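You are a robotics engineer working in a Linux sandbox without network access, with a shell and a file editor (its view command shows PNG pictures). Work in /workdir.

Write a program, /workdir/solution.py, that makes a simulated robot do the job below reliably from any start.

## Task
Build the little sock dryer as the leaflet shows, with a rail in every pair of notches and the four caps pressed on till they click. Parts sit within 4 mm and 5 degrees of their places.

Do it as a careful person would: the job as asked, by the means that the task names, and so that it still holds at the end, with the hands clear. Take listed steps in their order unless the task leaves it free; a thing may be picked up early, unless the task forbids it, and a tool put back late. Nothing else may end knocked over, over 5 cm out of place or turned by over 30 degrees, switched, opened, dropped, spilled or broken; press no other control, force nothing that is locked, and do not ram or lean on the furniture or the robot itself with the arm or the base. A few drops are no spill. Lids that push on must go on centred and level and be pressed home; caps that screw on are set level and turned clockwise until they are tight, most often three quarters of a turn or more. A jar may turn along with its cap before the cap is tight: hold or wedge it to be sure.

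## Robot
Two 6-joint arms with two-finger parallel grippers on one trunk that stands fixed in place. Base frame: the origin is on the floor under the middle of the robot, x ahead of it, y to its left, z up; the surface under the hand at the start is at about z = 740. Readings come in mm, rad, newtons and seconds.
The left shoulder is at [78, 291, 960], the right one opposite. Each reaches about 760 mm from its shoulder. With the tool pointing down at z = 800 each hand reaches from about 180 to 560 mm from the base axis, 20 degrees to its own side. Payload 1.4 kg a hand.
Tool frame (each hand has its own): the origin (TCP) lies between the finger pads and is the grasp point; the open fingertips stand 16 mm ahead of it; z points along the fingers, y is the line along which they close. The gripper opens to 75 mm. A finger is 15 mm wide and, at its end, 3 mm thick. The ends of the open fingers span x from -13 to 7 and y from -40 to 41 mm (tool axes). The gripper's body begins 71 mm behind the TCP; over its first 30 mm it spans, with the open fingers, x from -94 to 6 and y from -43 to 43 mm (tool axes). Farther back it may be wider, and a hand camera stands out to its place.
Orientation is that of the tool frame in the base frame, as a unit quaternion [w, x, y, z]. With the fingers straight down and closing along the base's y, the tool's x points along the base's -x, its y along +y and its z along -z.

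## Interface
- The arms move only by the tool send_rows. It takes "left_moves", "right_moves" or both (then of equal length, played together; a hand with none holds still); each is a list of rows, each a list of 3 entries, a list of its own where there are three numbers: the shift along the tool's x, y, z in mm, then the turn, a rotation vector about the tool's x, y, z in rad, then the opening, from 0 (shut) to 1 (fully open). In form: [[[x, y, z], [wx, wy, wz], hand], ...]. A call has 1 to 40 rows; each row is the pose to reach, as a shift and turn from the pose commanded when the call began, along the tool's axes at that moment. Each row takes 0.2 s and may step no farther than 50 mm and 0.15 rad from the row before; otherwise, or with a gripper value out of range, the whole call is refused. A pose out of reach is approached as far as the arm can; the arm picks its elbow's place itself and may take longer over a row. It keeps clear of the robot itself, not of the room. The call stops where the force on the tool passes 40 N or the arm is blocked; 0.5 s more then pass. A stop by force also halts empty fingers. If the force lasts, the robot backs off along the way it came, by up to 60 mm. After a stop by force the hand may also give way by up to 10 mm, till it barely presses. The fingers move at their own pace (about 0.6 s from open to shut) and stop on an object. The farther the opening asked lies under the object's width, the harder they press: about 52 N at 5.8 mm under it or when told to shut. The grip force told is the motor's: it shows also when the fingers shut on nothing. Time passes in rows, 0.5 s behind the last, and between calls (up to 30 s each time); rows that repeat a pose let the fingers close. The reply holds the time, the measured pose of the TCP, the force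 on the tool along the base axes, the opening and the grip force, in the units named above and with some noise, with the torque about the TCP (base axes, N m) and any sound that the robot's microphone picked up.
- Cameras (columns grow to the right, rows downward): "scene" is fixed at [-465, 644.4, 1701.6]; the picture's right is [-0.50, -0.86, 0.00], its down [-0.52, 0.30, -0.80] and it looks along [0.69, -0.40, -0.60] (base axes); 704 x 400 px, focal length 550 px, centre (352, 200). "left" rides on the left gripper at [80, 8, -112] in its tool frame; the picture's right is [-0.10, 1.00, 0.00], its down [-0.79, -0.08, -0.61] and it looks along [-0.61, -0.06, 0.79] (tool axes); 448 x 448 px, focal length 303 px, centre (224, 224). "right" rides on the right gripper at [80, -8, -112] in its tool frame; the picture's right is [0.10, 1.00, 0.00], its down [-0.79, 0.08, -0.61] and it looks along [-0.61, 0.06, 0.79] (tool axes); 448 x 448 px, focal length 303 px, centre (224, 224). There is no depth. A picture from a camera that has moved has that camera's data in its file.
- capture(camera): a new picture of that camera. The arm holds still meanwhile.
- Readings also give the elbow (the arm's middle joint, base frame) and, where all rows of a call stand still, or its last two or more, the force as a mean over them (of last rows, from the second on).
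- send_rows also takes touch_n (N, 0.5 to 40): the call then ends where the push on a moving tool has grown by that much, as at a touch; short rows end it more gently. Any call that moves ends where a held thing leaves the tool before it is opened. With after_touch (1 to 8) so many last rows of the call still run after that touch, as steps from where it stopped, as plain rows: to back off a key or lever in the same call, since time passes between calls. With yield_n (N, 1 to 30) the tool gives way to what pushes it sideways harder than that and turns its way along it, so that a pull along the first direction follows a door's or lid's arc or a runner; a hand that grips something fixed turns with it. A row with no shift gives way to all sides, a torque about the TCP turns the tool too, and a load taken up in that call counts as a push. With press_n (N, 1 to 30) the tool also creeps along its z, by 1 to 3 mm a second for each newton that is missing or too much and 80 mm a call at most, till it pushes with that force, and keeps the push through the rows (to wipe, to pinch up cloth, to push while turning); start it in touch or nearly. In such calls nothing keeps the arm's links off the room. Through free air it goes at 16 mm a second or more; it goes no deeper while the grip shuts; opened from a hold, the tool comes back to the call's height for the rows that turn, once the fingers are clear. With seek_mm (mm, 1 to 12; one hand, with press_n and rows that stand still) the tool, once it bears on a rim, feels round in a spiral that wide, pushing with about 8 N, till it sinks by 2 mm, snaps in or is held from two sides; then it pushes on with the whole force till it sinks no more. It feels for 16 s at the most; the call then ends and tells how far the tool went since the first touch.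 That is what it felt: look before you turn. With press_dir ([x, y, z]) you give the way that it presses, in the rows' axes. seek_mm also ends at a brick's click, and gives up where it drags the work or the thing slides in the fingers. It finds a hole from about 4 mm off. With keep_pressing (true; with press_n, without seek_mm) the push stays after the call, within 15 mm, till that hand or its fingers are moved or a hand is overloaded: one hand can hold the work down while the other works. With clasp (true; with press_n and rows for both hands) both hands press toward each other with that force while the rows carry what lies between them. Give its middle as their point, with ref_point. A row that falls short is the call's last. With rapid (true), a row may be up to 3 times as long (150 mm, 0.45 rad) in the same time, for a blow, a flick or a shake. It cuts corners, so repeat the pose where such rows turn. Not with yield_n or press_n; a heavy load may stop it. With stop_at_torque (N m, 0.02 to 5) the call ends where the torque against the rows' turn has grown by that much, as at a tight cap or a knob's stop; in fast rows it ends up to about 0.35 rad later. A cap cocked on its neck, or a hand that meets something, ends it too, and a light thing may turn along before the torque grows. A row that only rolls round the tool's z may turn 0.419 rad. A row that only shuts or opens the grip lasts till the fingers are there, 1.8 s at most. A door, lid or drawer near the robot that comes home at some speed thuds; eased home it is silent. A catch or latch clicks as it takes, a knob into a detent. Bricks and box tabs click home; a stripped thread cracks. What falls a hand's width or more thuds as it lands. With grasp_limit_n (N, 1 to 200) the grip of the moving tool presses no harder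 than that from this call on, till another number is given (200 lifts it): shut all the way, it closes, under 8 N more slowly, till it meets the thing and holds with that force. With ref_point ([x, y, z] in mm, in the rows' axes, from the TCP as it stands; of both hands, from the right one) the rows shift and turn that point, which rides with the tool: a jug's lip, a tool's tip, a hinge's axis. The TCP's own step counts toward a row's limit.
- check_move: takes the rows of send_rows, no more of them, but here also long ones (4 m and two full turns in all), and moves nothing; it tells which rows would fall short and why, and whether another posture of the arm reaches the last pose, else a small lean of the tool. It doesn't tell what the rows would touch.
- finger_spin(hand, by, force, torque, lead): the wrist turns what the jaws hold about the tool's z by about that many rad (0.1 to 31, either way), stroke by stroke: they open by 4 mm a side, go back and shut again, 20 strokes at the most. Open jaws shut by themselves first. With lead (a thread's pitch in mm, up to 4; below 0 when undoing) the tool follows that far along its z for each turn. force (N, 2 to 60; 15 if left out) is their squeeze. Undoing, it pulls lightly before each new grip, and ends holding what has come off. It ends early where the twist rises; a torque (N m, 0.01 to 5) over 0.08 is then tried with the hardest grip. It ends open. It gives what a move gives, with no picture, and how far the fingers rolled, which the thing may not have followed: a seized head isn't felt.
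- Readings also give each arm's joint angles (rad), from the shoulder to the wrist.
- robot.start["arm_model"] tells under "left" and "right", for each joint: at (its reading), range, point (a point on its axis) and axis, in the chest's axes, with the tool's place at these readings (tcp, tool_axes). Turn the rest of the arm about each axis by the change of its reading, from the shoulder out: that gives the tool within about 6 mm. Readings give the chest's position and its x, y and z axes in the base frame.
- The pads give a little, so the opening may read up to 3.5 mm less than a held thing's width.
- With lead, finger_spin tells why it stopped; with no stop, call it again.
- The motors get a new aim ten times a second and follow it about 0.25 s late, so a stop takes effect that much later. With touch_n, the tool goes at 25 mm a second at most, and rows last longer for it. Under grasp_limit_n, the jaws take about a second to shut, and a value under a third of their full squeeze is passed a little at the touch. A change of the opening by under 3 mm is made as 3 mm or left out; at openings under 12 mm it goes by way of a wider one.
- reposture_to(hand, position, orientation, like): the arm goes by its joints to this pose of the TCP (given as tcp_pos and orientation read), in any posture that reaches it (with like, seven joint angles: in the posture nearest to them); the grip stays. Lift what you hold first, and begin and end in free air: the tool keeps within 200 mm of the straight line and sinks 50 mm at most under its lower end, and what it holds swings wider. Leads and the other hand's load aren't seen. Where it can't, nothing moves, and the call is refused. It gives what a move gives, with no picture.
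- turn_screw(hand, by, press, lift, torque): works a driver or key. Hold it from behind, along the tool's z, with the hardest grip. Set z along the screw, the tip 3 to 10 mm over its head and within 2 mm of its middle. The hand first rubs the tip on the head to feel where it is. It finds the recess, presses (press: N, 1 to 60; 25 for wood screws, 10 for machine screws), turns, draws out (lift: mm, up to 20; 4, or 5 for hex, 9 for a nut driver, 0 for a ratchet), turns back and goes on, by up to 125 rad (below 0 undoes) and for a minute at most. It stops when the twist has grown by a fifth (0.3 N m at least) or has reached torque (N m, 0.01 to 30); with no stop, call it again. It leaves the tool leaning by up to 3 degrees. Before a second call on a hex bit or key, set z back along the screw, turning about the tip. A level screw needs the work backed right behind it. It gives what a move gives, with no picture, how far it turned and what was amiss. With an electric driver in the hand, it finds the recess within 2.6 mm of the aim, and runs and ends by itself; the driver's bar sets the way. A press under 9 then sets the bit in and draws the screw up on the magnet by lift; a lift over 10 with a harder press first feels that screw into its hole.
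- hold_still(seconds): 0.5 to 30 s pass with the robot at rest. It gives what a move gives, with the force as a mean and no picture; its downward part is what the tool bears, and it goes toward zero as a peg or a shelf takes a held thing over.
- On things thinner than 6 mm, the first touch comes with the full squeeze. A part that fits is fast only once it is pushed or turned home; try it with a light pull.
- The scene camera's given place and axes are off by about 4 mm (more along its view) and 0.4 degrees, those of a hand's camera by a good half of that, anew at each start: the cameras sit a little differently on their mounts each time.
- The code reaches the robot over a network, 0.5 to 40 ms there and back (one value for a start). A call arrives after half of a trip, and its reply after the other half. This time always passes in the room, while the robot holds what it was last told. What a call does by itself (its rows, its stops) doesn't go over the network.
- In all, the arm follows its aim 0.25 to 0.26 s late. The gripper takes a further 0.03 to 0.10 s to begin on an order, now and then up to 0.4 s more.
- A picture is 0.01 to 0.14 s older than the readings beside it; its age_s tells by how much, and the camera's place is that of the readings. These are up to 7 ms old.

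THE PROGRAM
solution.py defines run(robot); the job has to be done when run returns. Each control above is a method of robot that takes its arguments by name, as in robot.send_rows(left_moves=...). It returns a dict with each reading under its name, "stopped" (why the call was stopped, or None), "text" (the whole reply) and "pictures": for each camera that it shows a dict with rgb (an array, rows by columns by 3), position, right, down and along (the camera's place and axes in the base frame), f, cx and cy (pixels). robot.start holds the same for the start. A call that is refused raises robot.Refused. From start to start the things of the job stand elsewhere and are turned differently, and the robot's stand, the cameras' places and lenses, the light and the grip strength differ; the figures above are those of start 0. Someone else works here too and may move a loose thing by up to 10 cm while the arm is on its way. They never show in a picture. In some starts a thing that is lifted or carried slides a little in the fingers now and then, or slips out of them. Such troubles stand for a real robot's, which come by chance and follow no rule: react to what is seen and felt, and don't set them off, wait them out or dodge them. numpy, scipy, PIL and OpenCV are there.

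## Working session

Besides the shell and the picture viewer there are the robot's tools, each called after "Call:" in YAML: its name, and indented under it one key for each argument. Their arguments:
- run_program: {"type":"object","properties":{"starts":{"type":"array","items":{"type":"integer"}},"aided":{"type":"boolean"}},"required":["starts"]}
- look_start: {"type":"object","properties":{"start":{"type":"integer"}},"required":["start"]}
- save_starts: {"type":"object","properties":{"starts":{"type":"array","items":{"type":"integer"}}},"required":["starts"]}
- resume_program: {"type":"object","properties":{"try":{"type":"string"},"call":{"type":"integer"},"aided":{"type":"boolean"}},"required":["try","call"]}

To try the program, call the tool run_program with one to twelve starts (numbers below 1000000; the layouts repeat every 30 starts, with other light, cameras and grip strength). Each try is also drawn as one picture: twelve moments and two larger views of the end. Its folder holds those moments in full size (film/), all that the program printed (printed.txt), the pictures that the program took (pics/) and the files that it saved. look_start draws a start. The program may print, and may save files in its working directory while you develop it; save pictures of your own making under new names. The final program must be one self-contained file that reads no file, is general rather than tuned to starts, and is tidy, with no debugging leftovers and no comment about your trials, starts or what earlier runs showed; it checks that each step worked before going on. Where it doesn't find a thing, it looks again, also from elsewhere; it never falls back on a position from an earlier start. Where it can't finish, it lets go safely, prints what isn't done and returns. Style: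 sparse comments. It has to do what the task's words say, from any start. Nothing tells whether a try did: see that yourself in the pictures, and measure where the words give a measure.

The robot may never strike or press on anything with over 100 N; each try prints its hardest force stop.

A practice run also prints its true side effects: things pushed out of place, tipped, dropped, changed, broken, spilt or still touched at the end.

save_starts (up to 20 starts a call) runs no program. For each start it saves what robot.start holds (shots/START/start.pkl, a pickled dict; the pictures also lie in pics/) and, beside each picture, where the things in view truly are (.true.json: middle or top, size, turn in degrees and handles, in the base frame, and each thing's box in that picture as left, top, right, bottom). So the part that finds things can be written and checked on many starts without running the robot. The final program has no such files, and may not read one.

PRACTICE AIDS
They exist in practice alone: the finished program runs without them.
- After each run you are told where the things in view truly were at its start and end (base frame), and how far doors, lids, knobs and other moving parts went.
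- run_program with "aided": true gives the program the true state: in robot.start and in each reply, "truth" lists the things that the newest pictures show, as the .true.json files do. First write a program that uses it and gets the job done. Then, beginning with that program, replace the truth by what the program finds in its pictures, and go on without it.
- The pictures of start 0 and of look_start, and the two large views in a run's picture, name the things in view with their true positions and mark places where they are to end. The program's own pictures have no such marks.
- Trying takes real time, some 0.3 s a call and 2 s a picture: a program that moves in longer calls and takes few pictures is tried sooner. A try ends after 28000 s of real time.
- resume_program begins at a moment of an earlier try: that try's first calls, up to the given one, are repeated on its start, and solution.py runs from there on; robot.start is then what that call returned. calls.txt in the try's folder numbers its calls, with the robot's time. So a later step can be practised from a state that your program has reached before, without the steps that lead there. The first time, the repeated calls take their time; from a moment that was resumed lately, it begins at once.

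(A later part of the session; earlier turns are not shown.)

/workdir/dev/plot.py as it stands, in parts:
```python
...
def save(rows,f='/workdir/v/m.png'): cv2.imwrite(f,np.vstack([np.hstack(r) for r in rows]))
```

View /workdir/v/end.png

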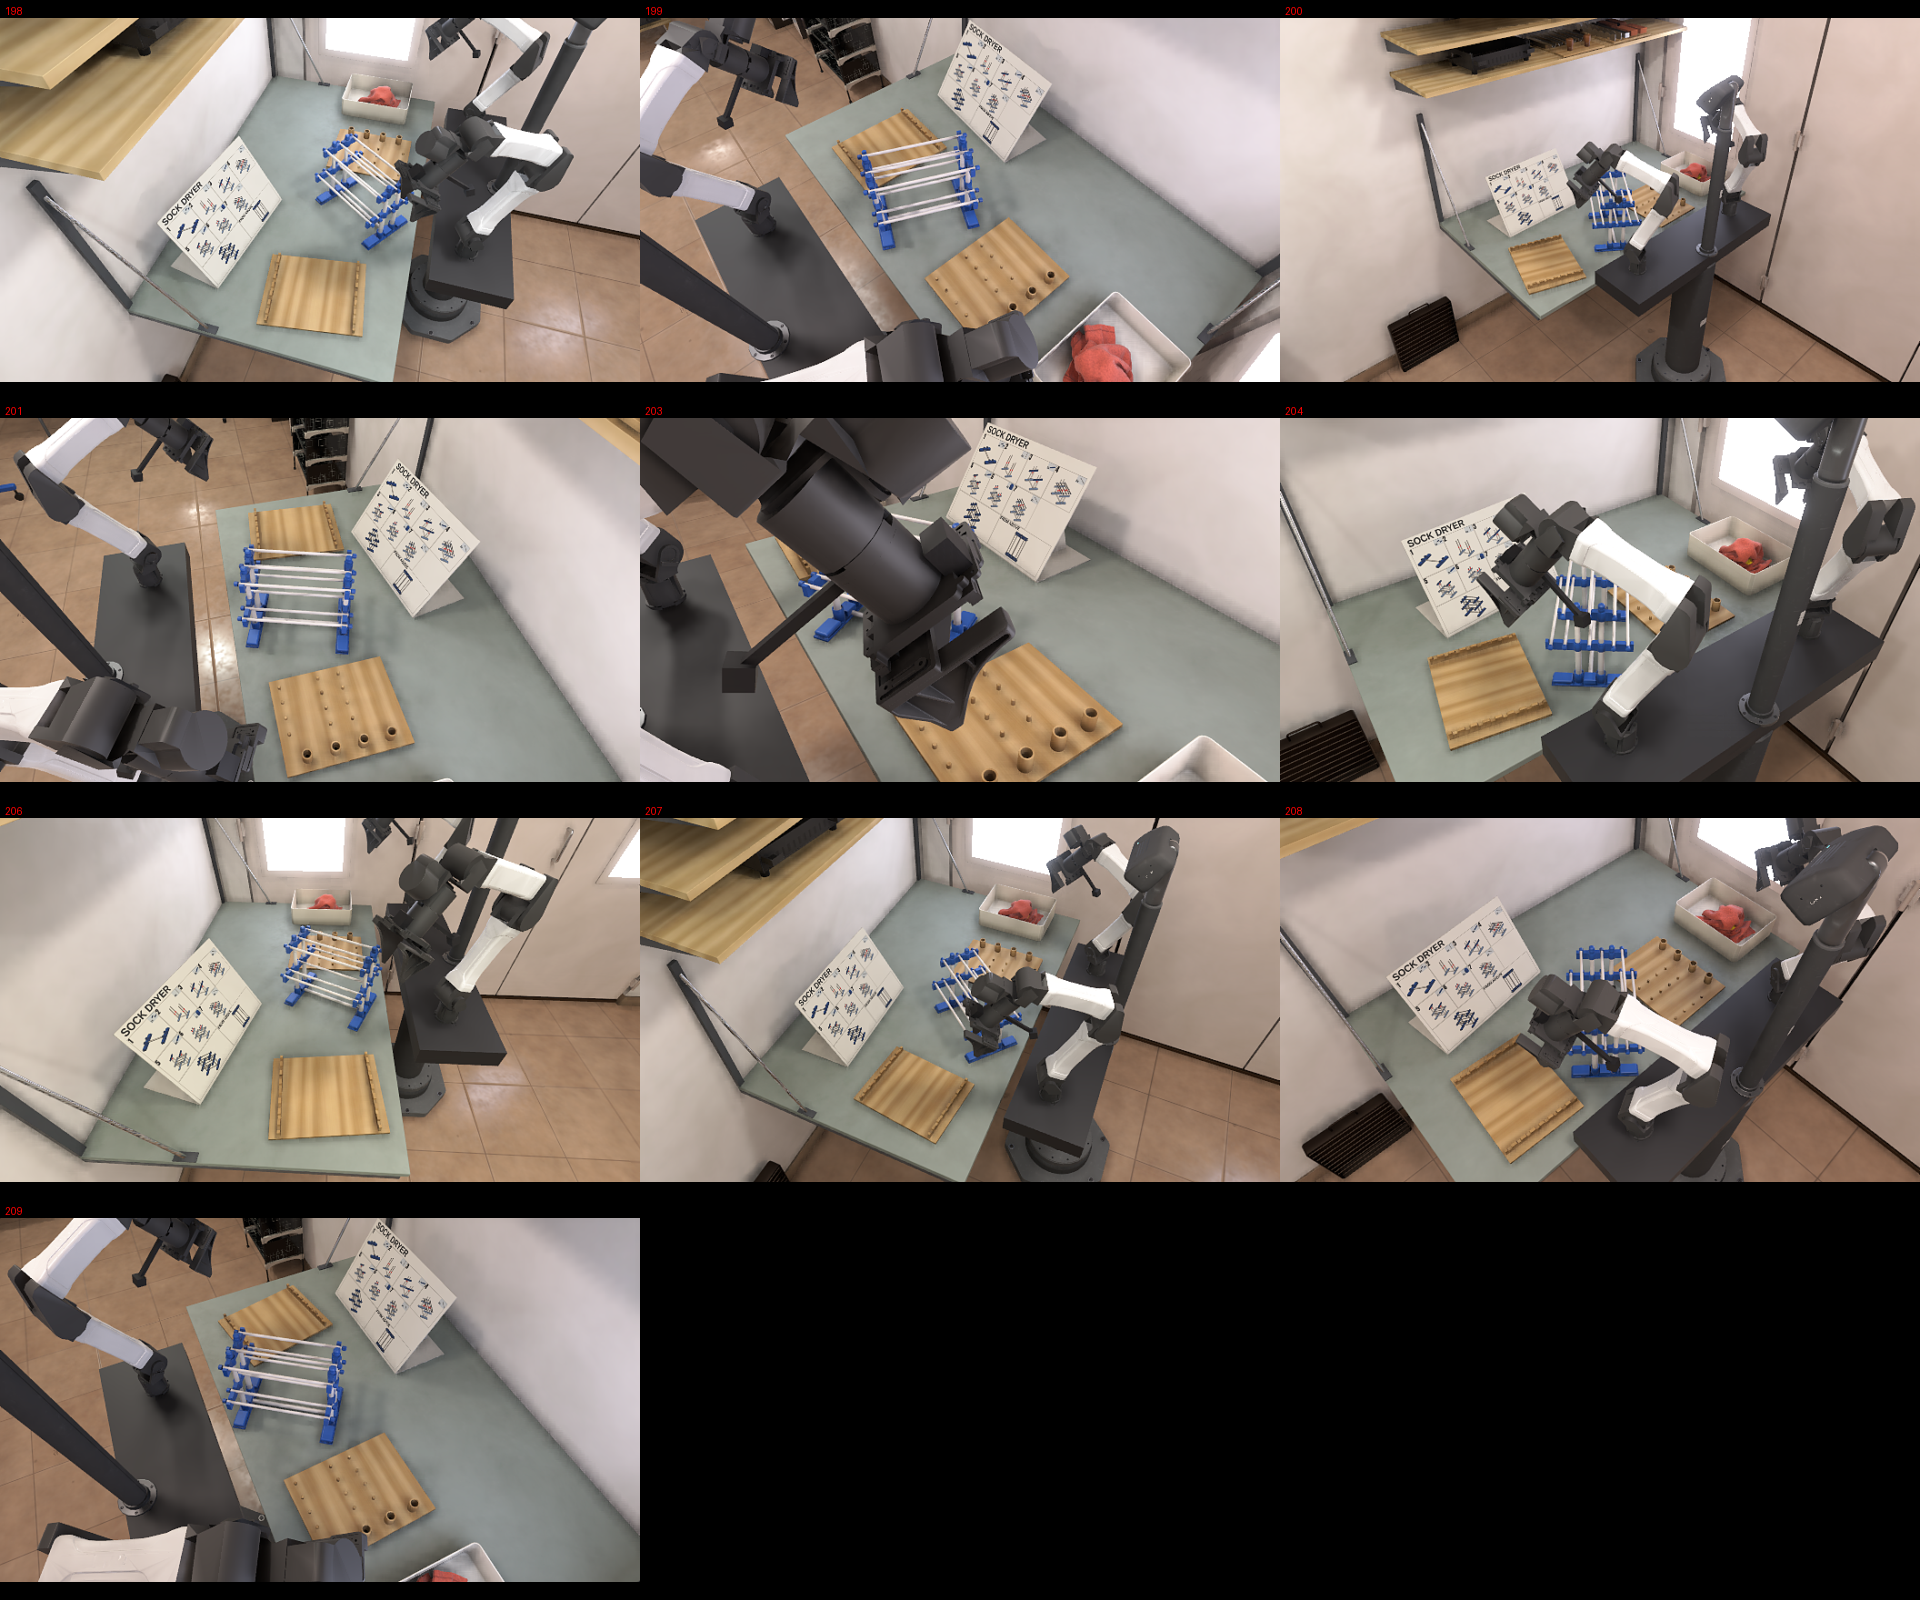

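View /workdir/v/endh.png

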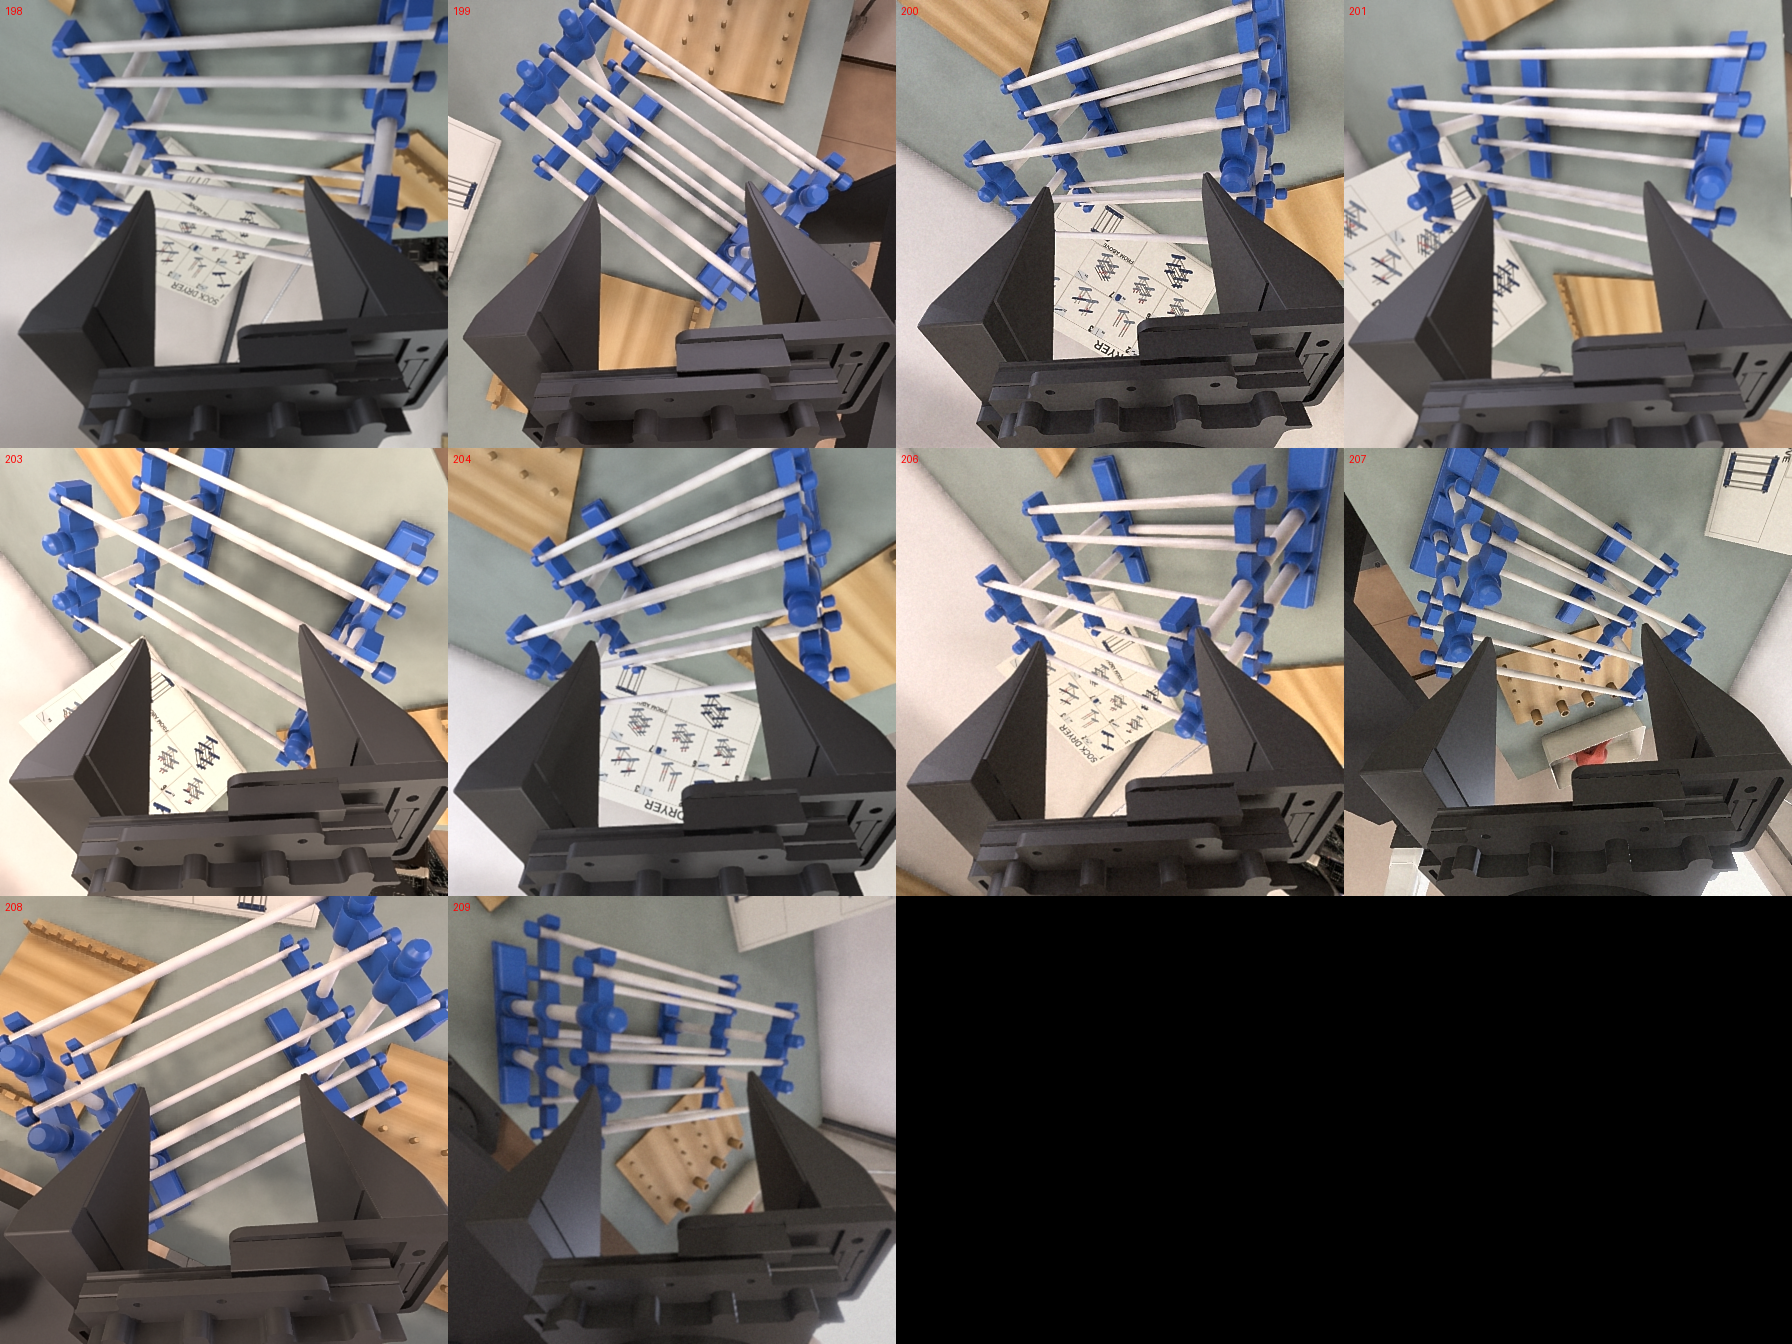

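View /workdir/runs/030_start200/film.png

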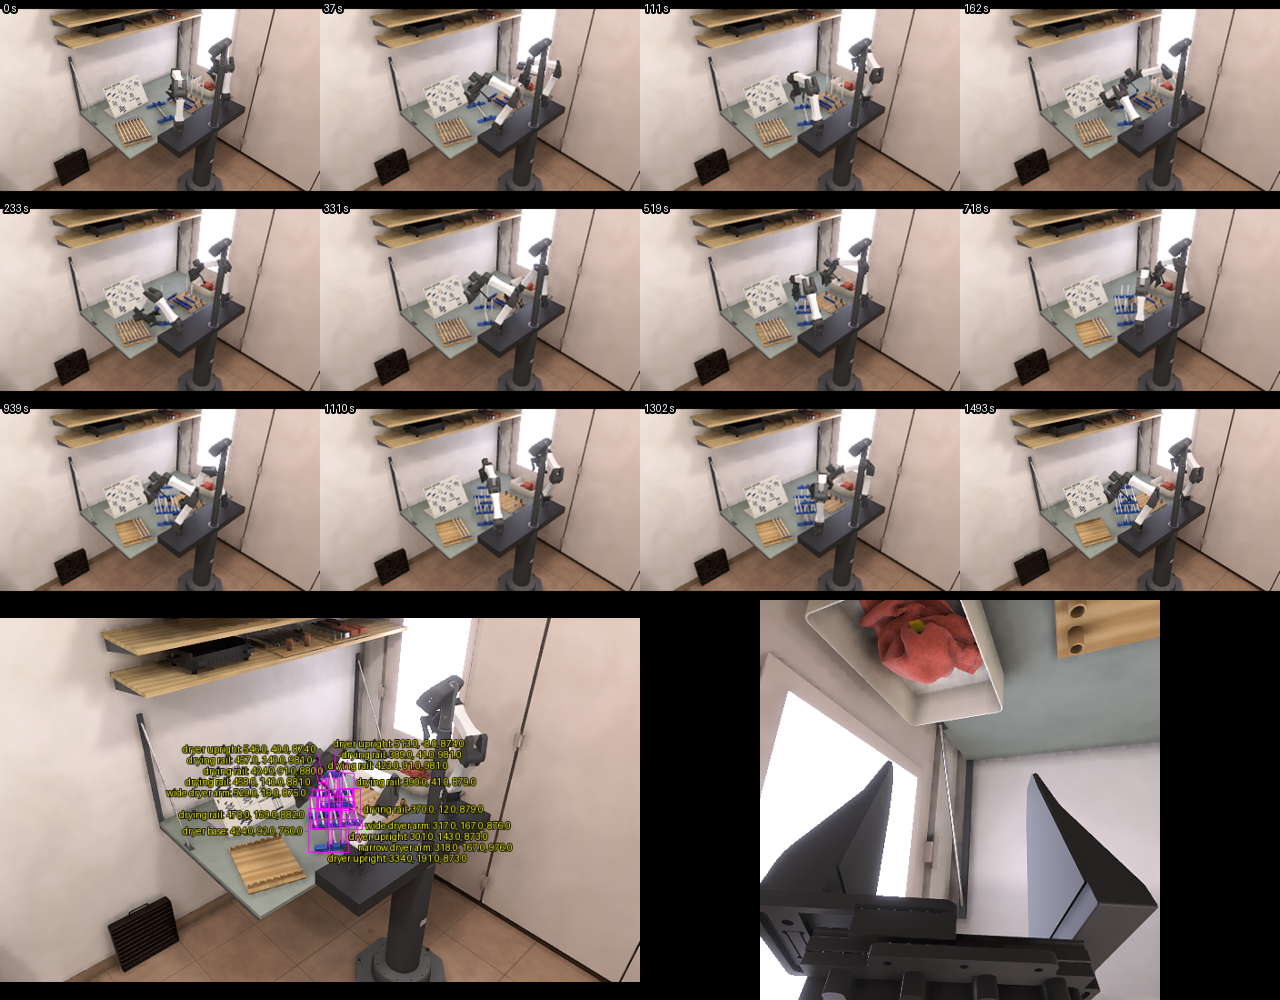

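```bash
cd /workdir; python3 - <<'E'
import glob
from PIL import Image, ImageDraw
fs=sorted(glob.glob('runs/030_start203/pics/*.png'))
fs=[f for f in fs if 'scene' not in f][-8:]
W=Image.new('RGB',(448*4,448*2))
for i,f in enumerate(fs):
    im=Image.open(f).convert('RGB'); ImageDraw.Draw(im).text((5,5),f.split('/')[-1],fill='red')
    W.paste(im,((i%4)*448,(i//4)*448))
W.save('v/m203.png')
E
grep -n "#" solution.py | wc -l; grep -n -i -E "open\(|pickle|dbg|truth|import " solution.py
```

```text
30
2:import copy
3:from contextlib import contextmanager, suppress
5:import cv2
6:import numpy as np
7:from scipy.linalg import block_diag
8:from scipy.spatial.transform import Rotation
```

View /workdir/v/m203.png

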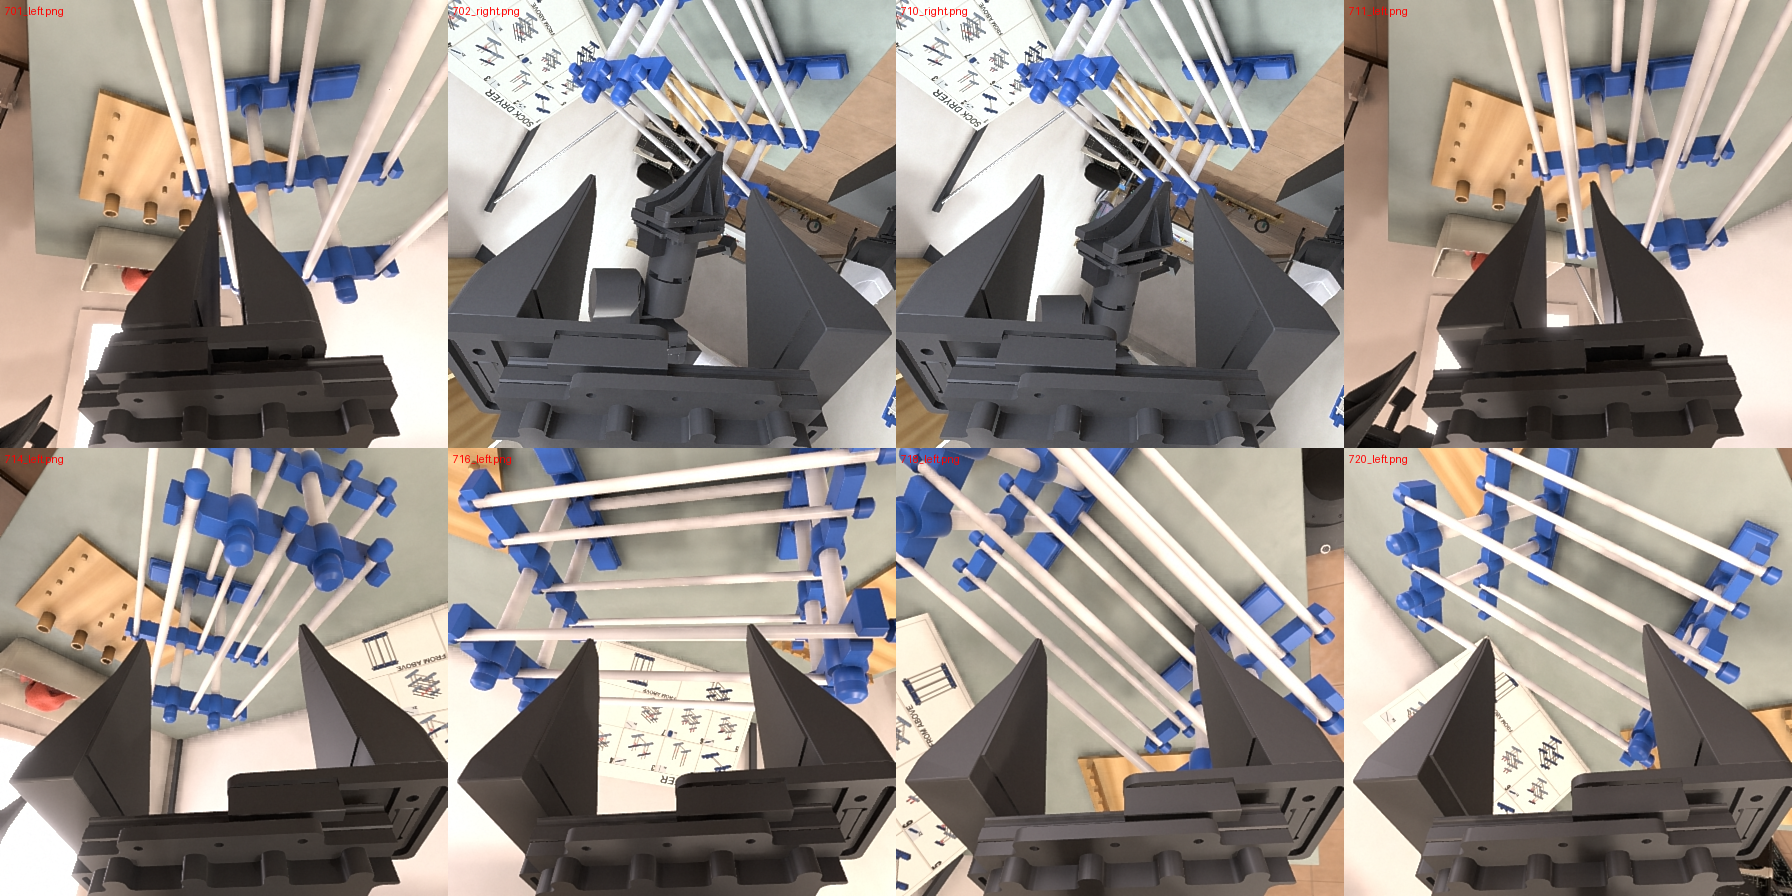

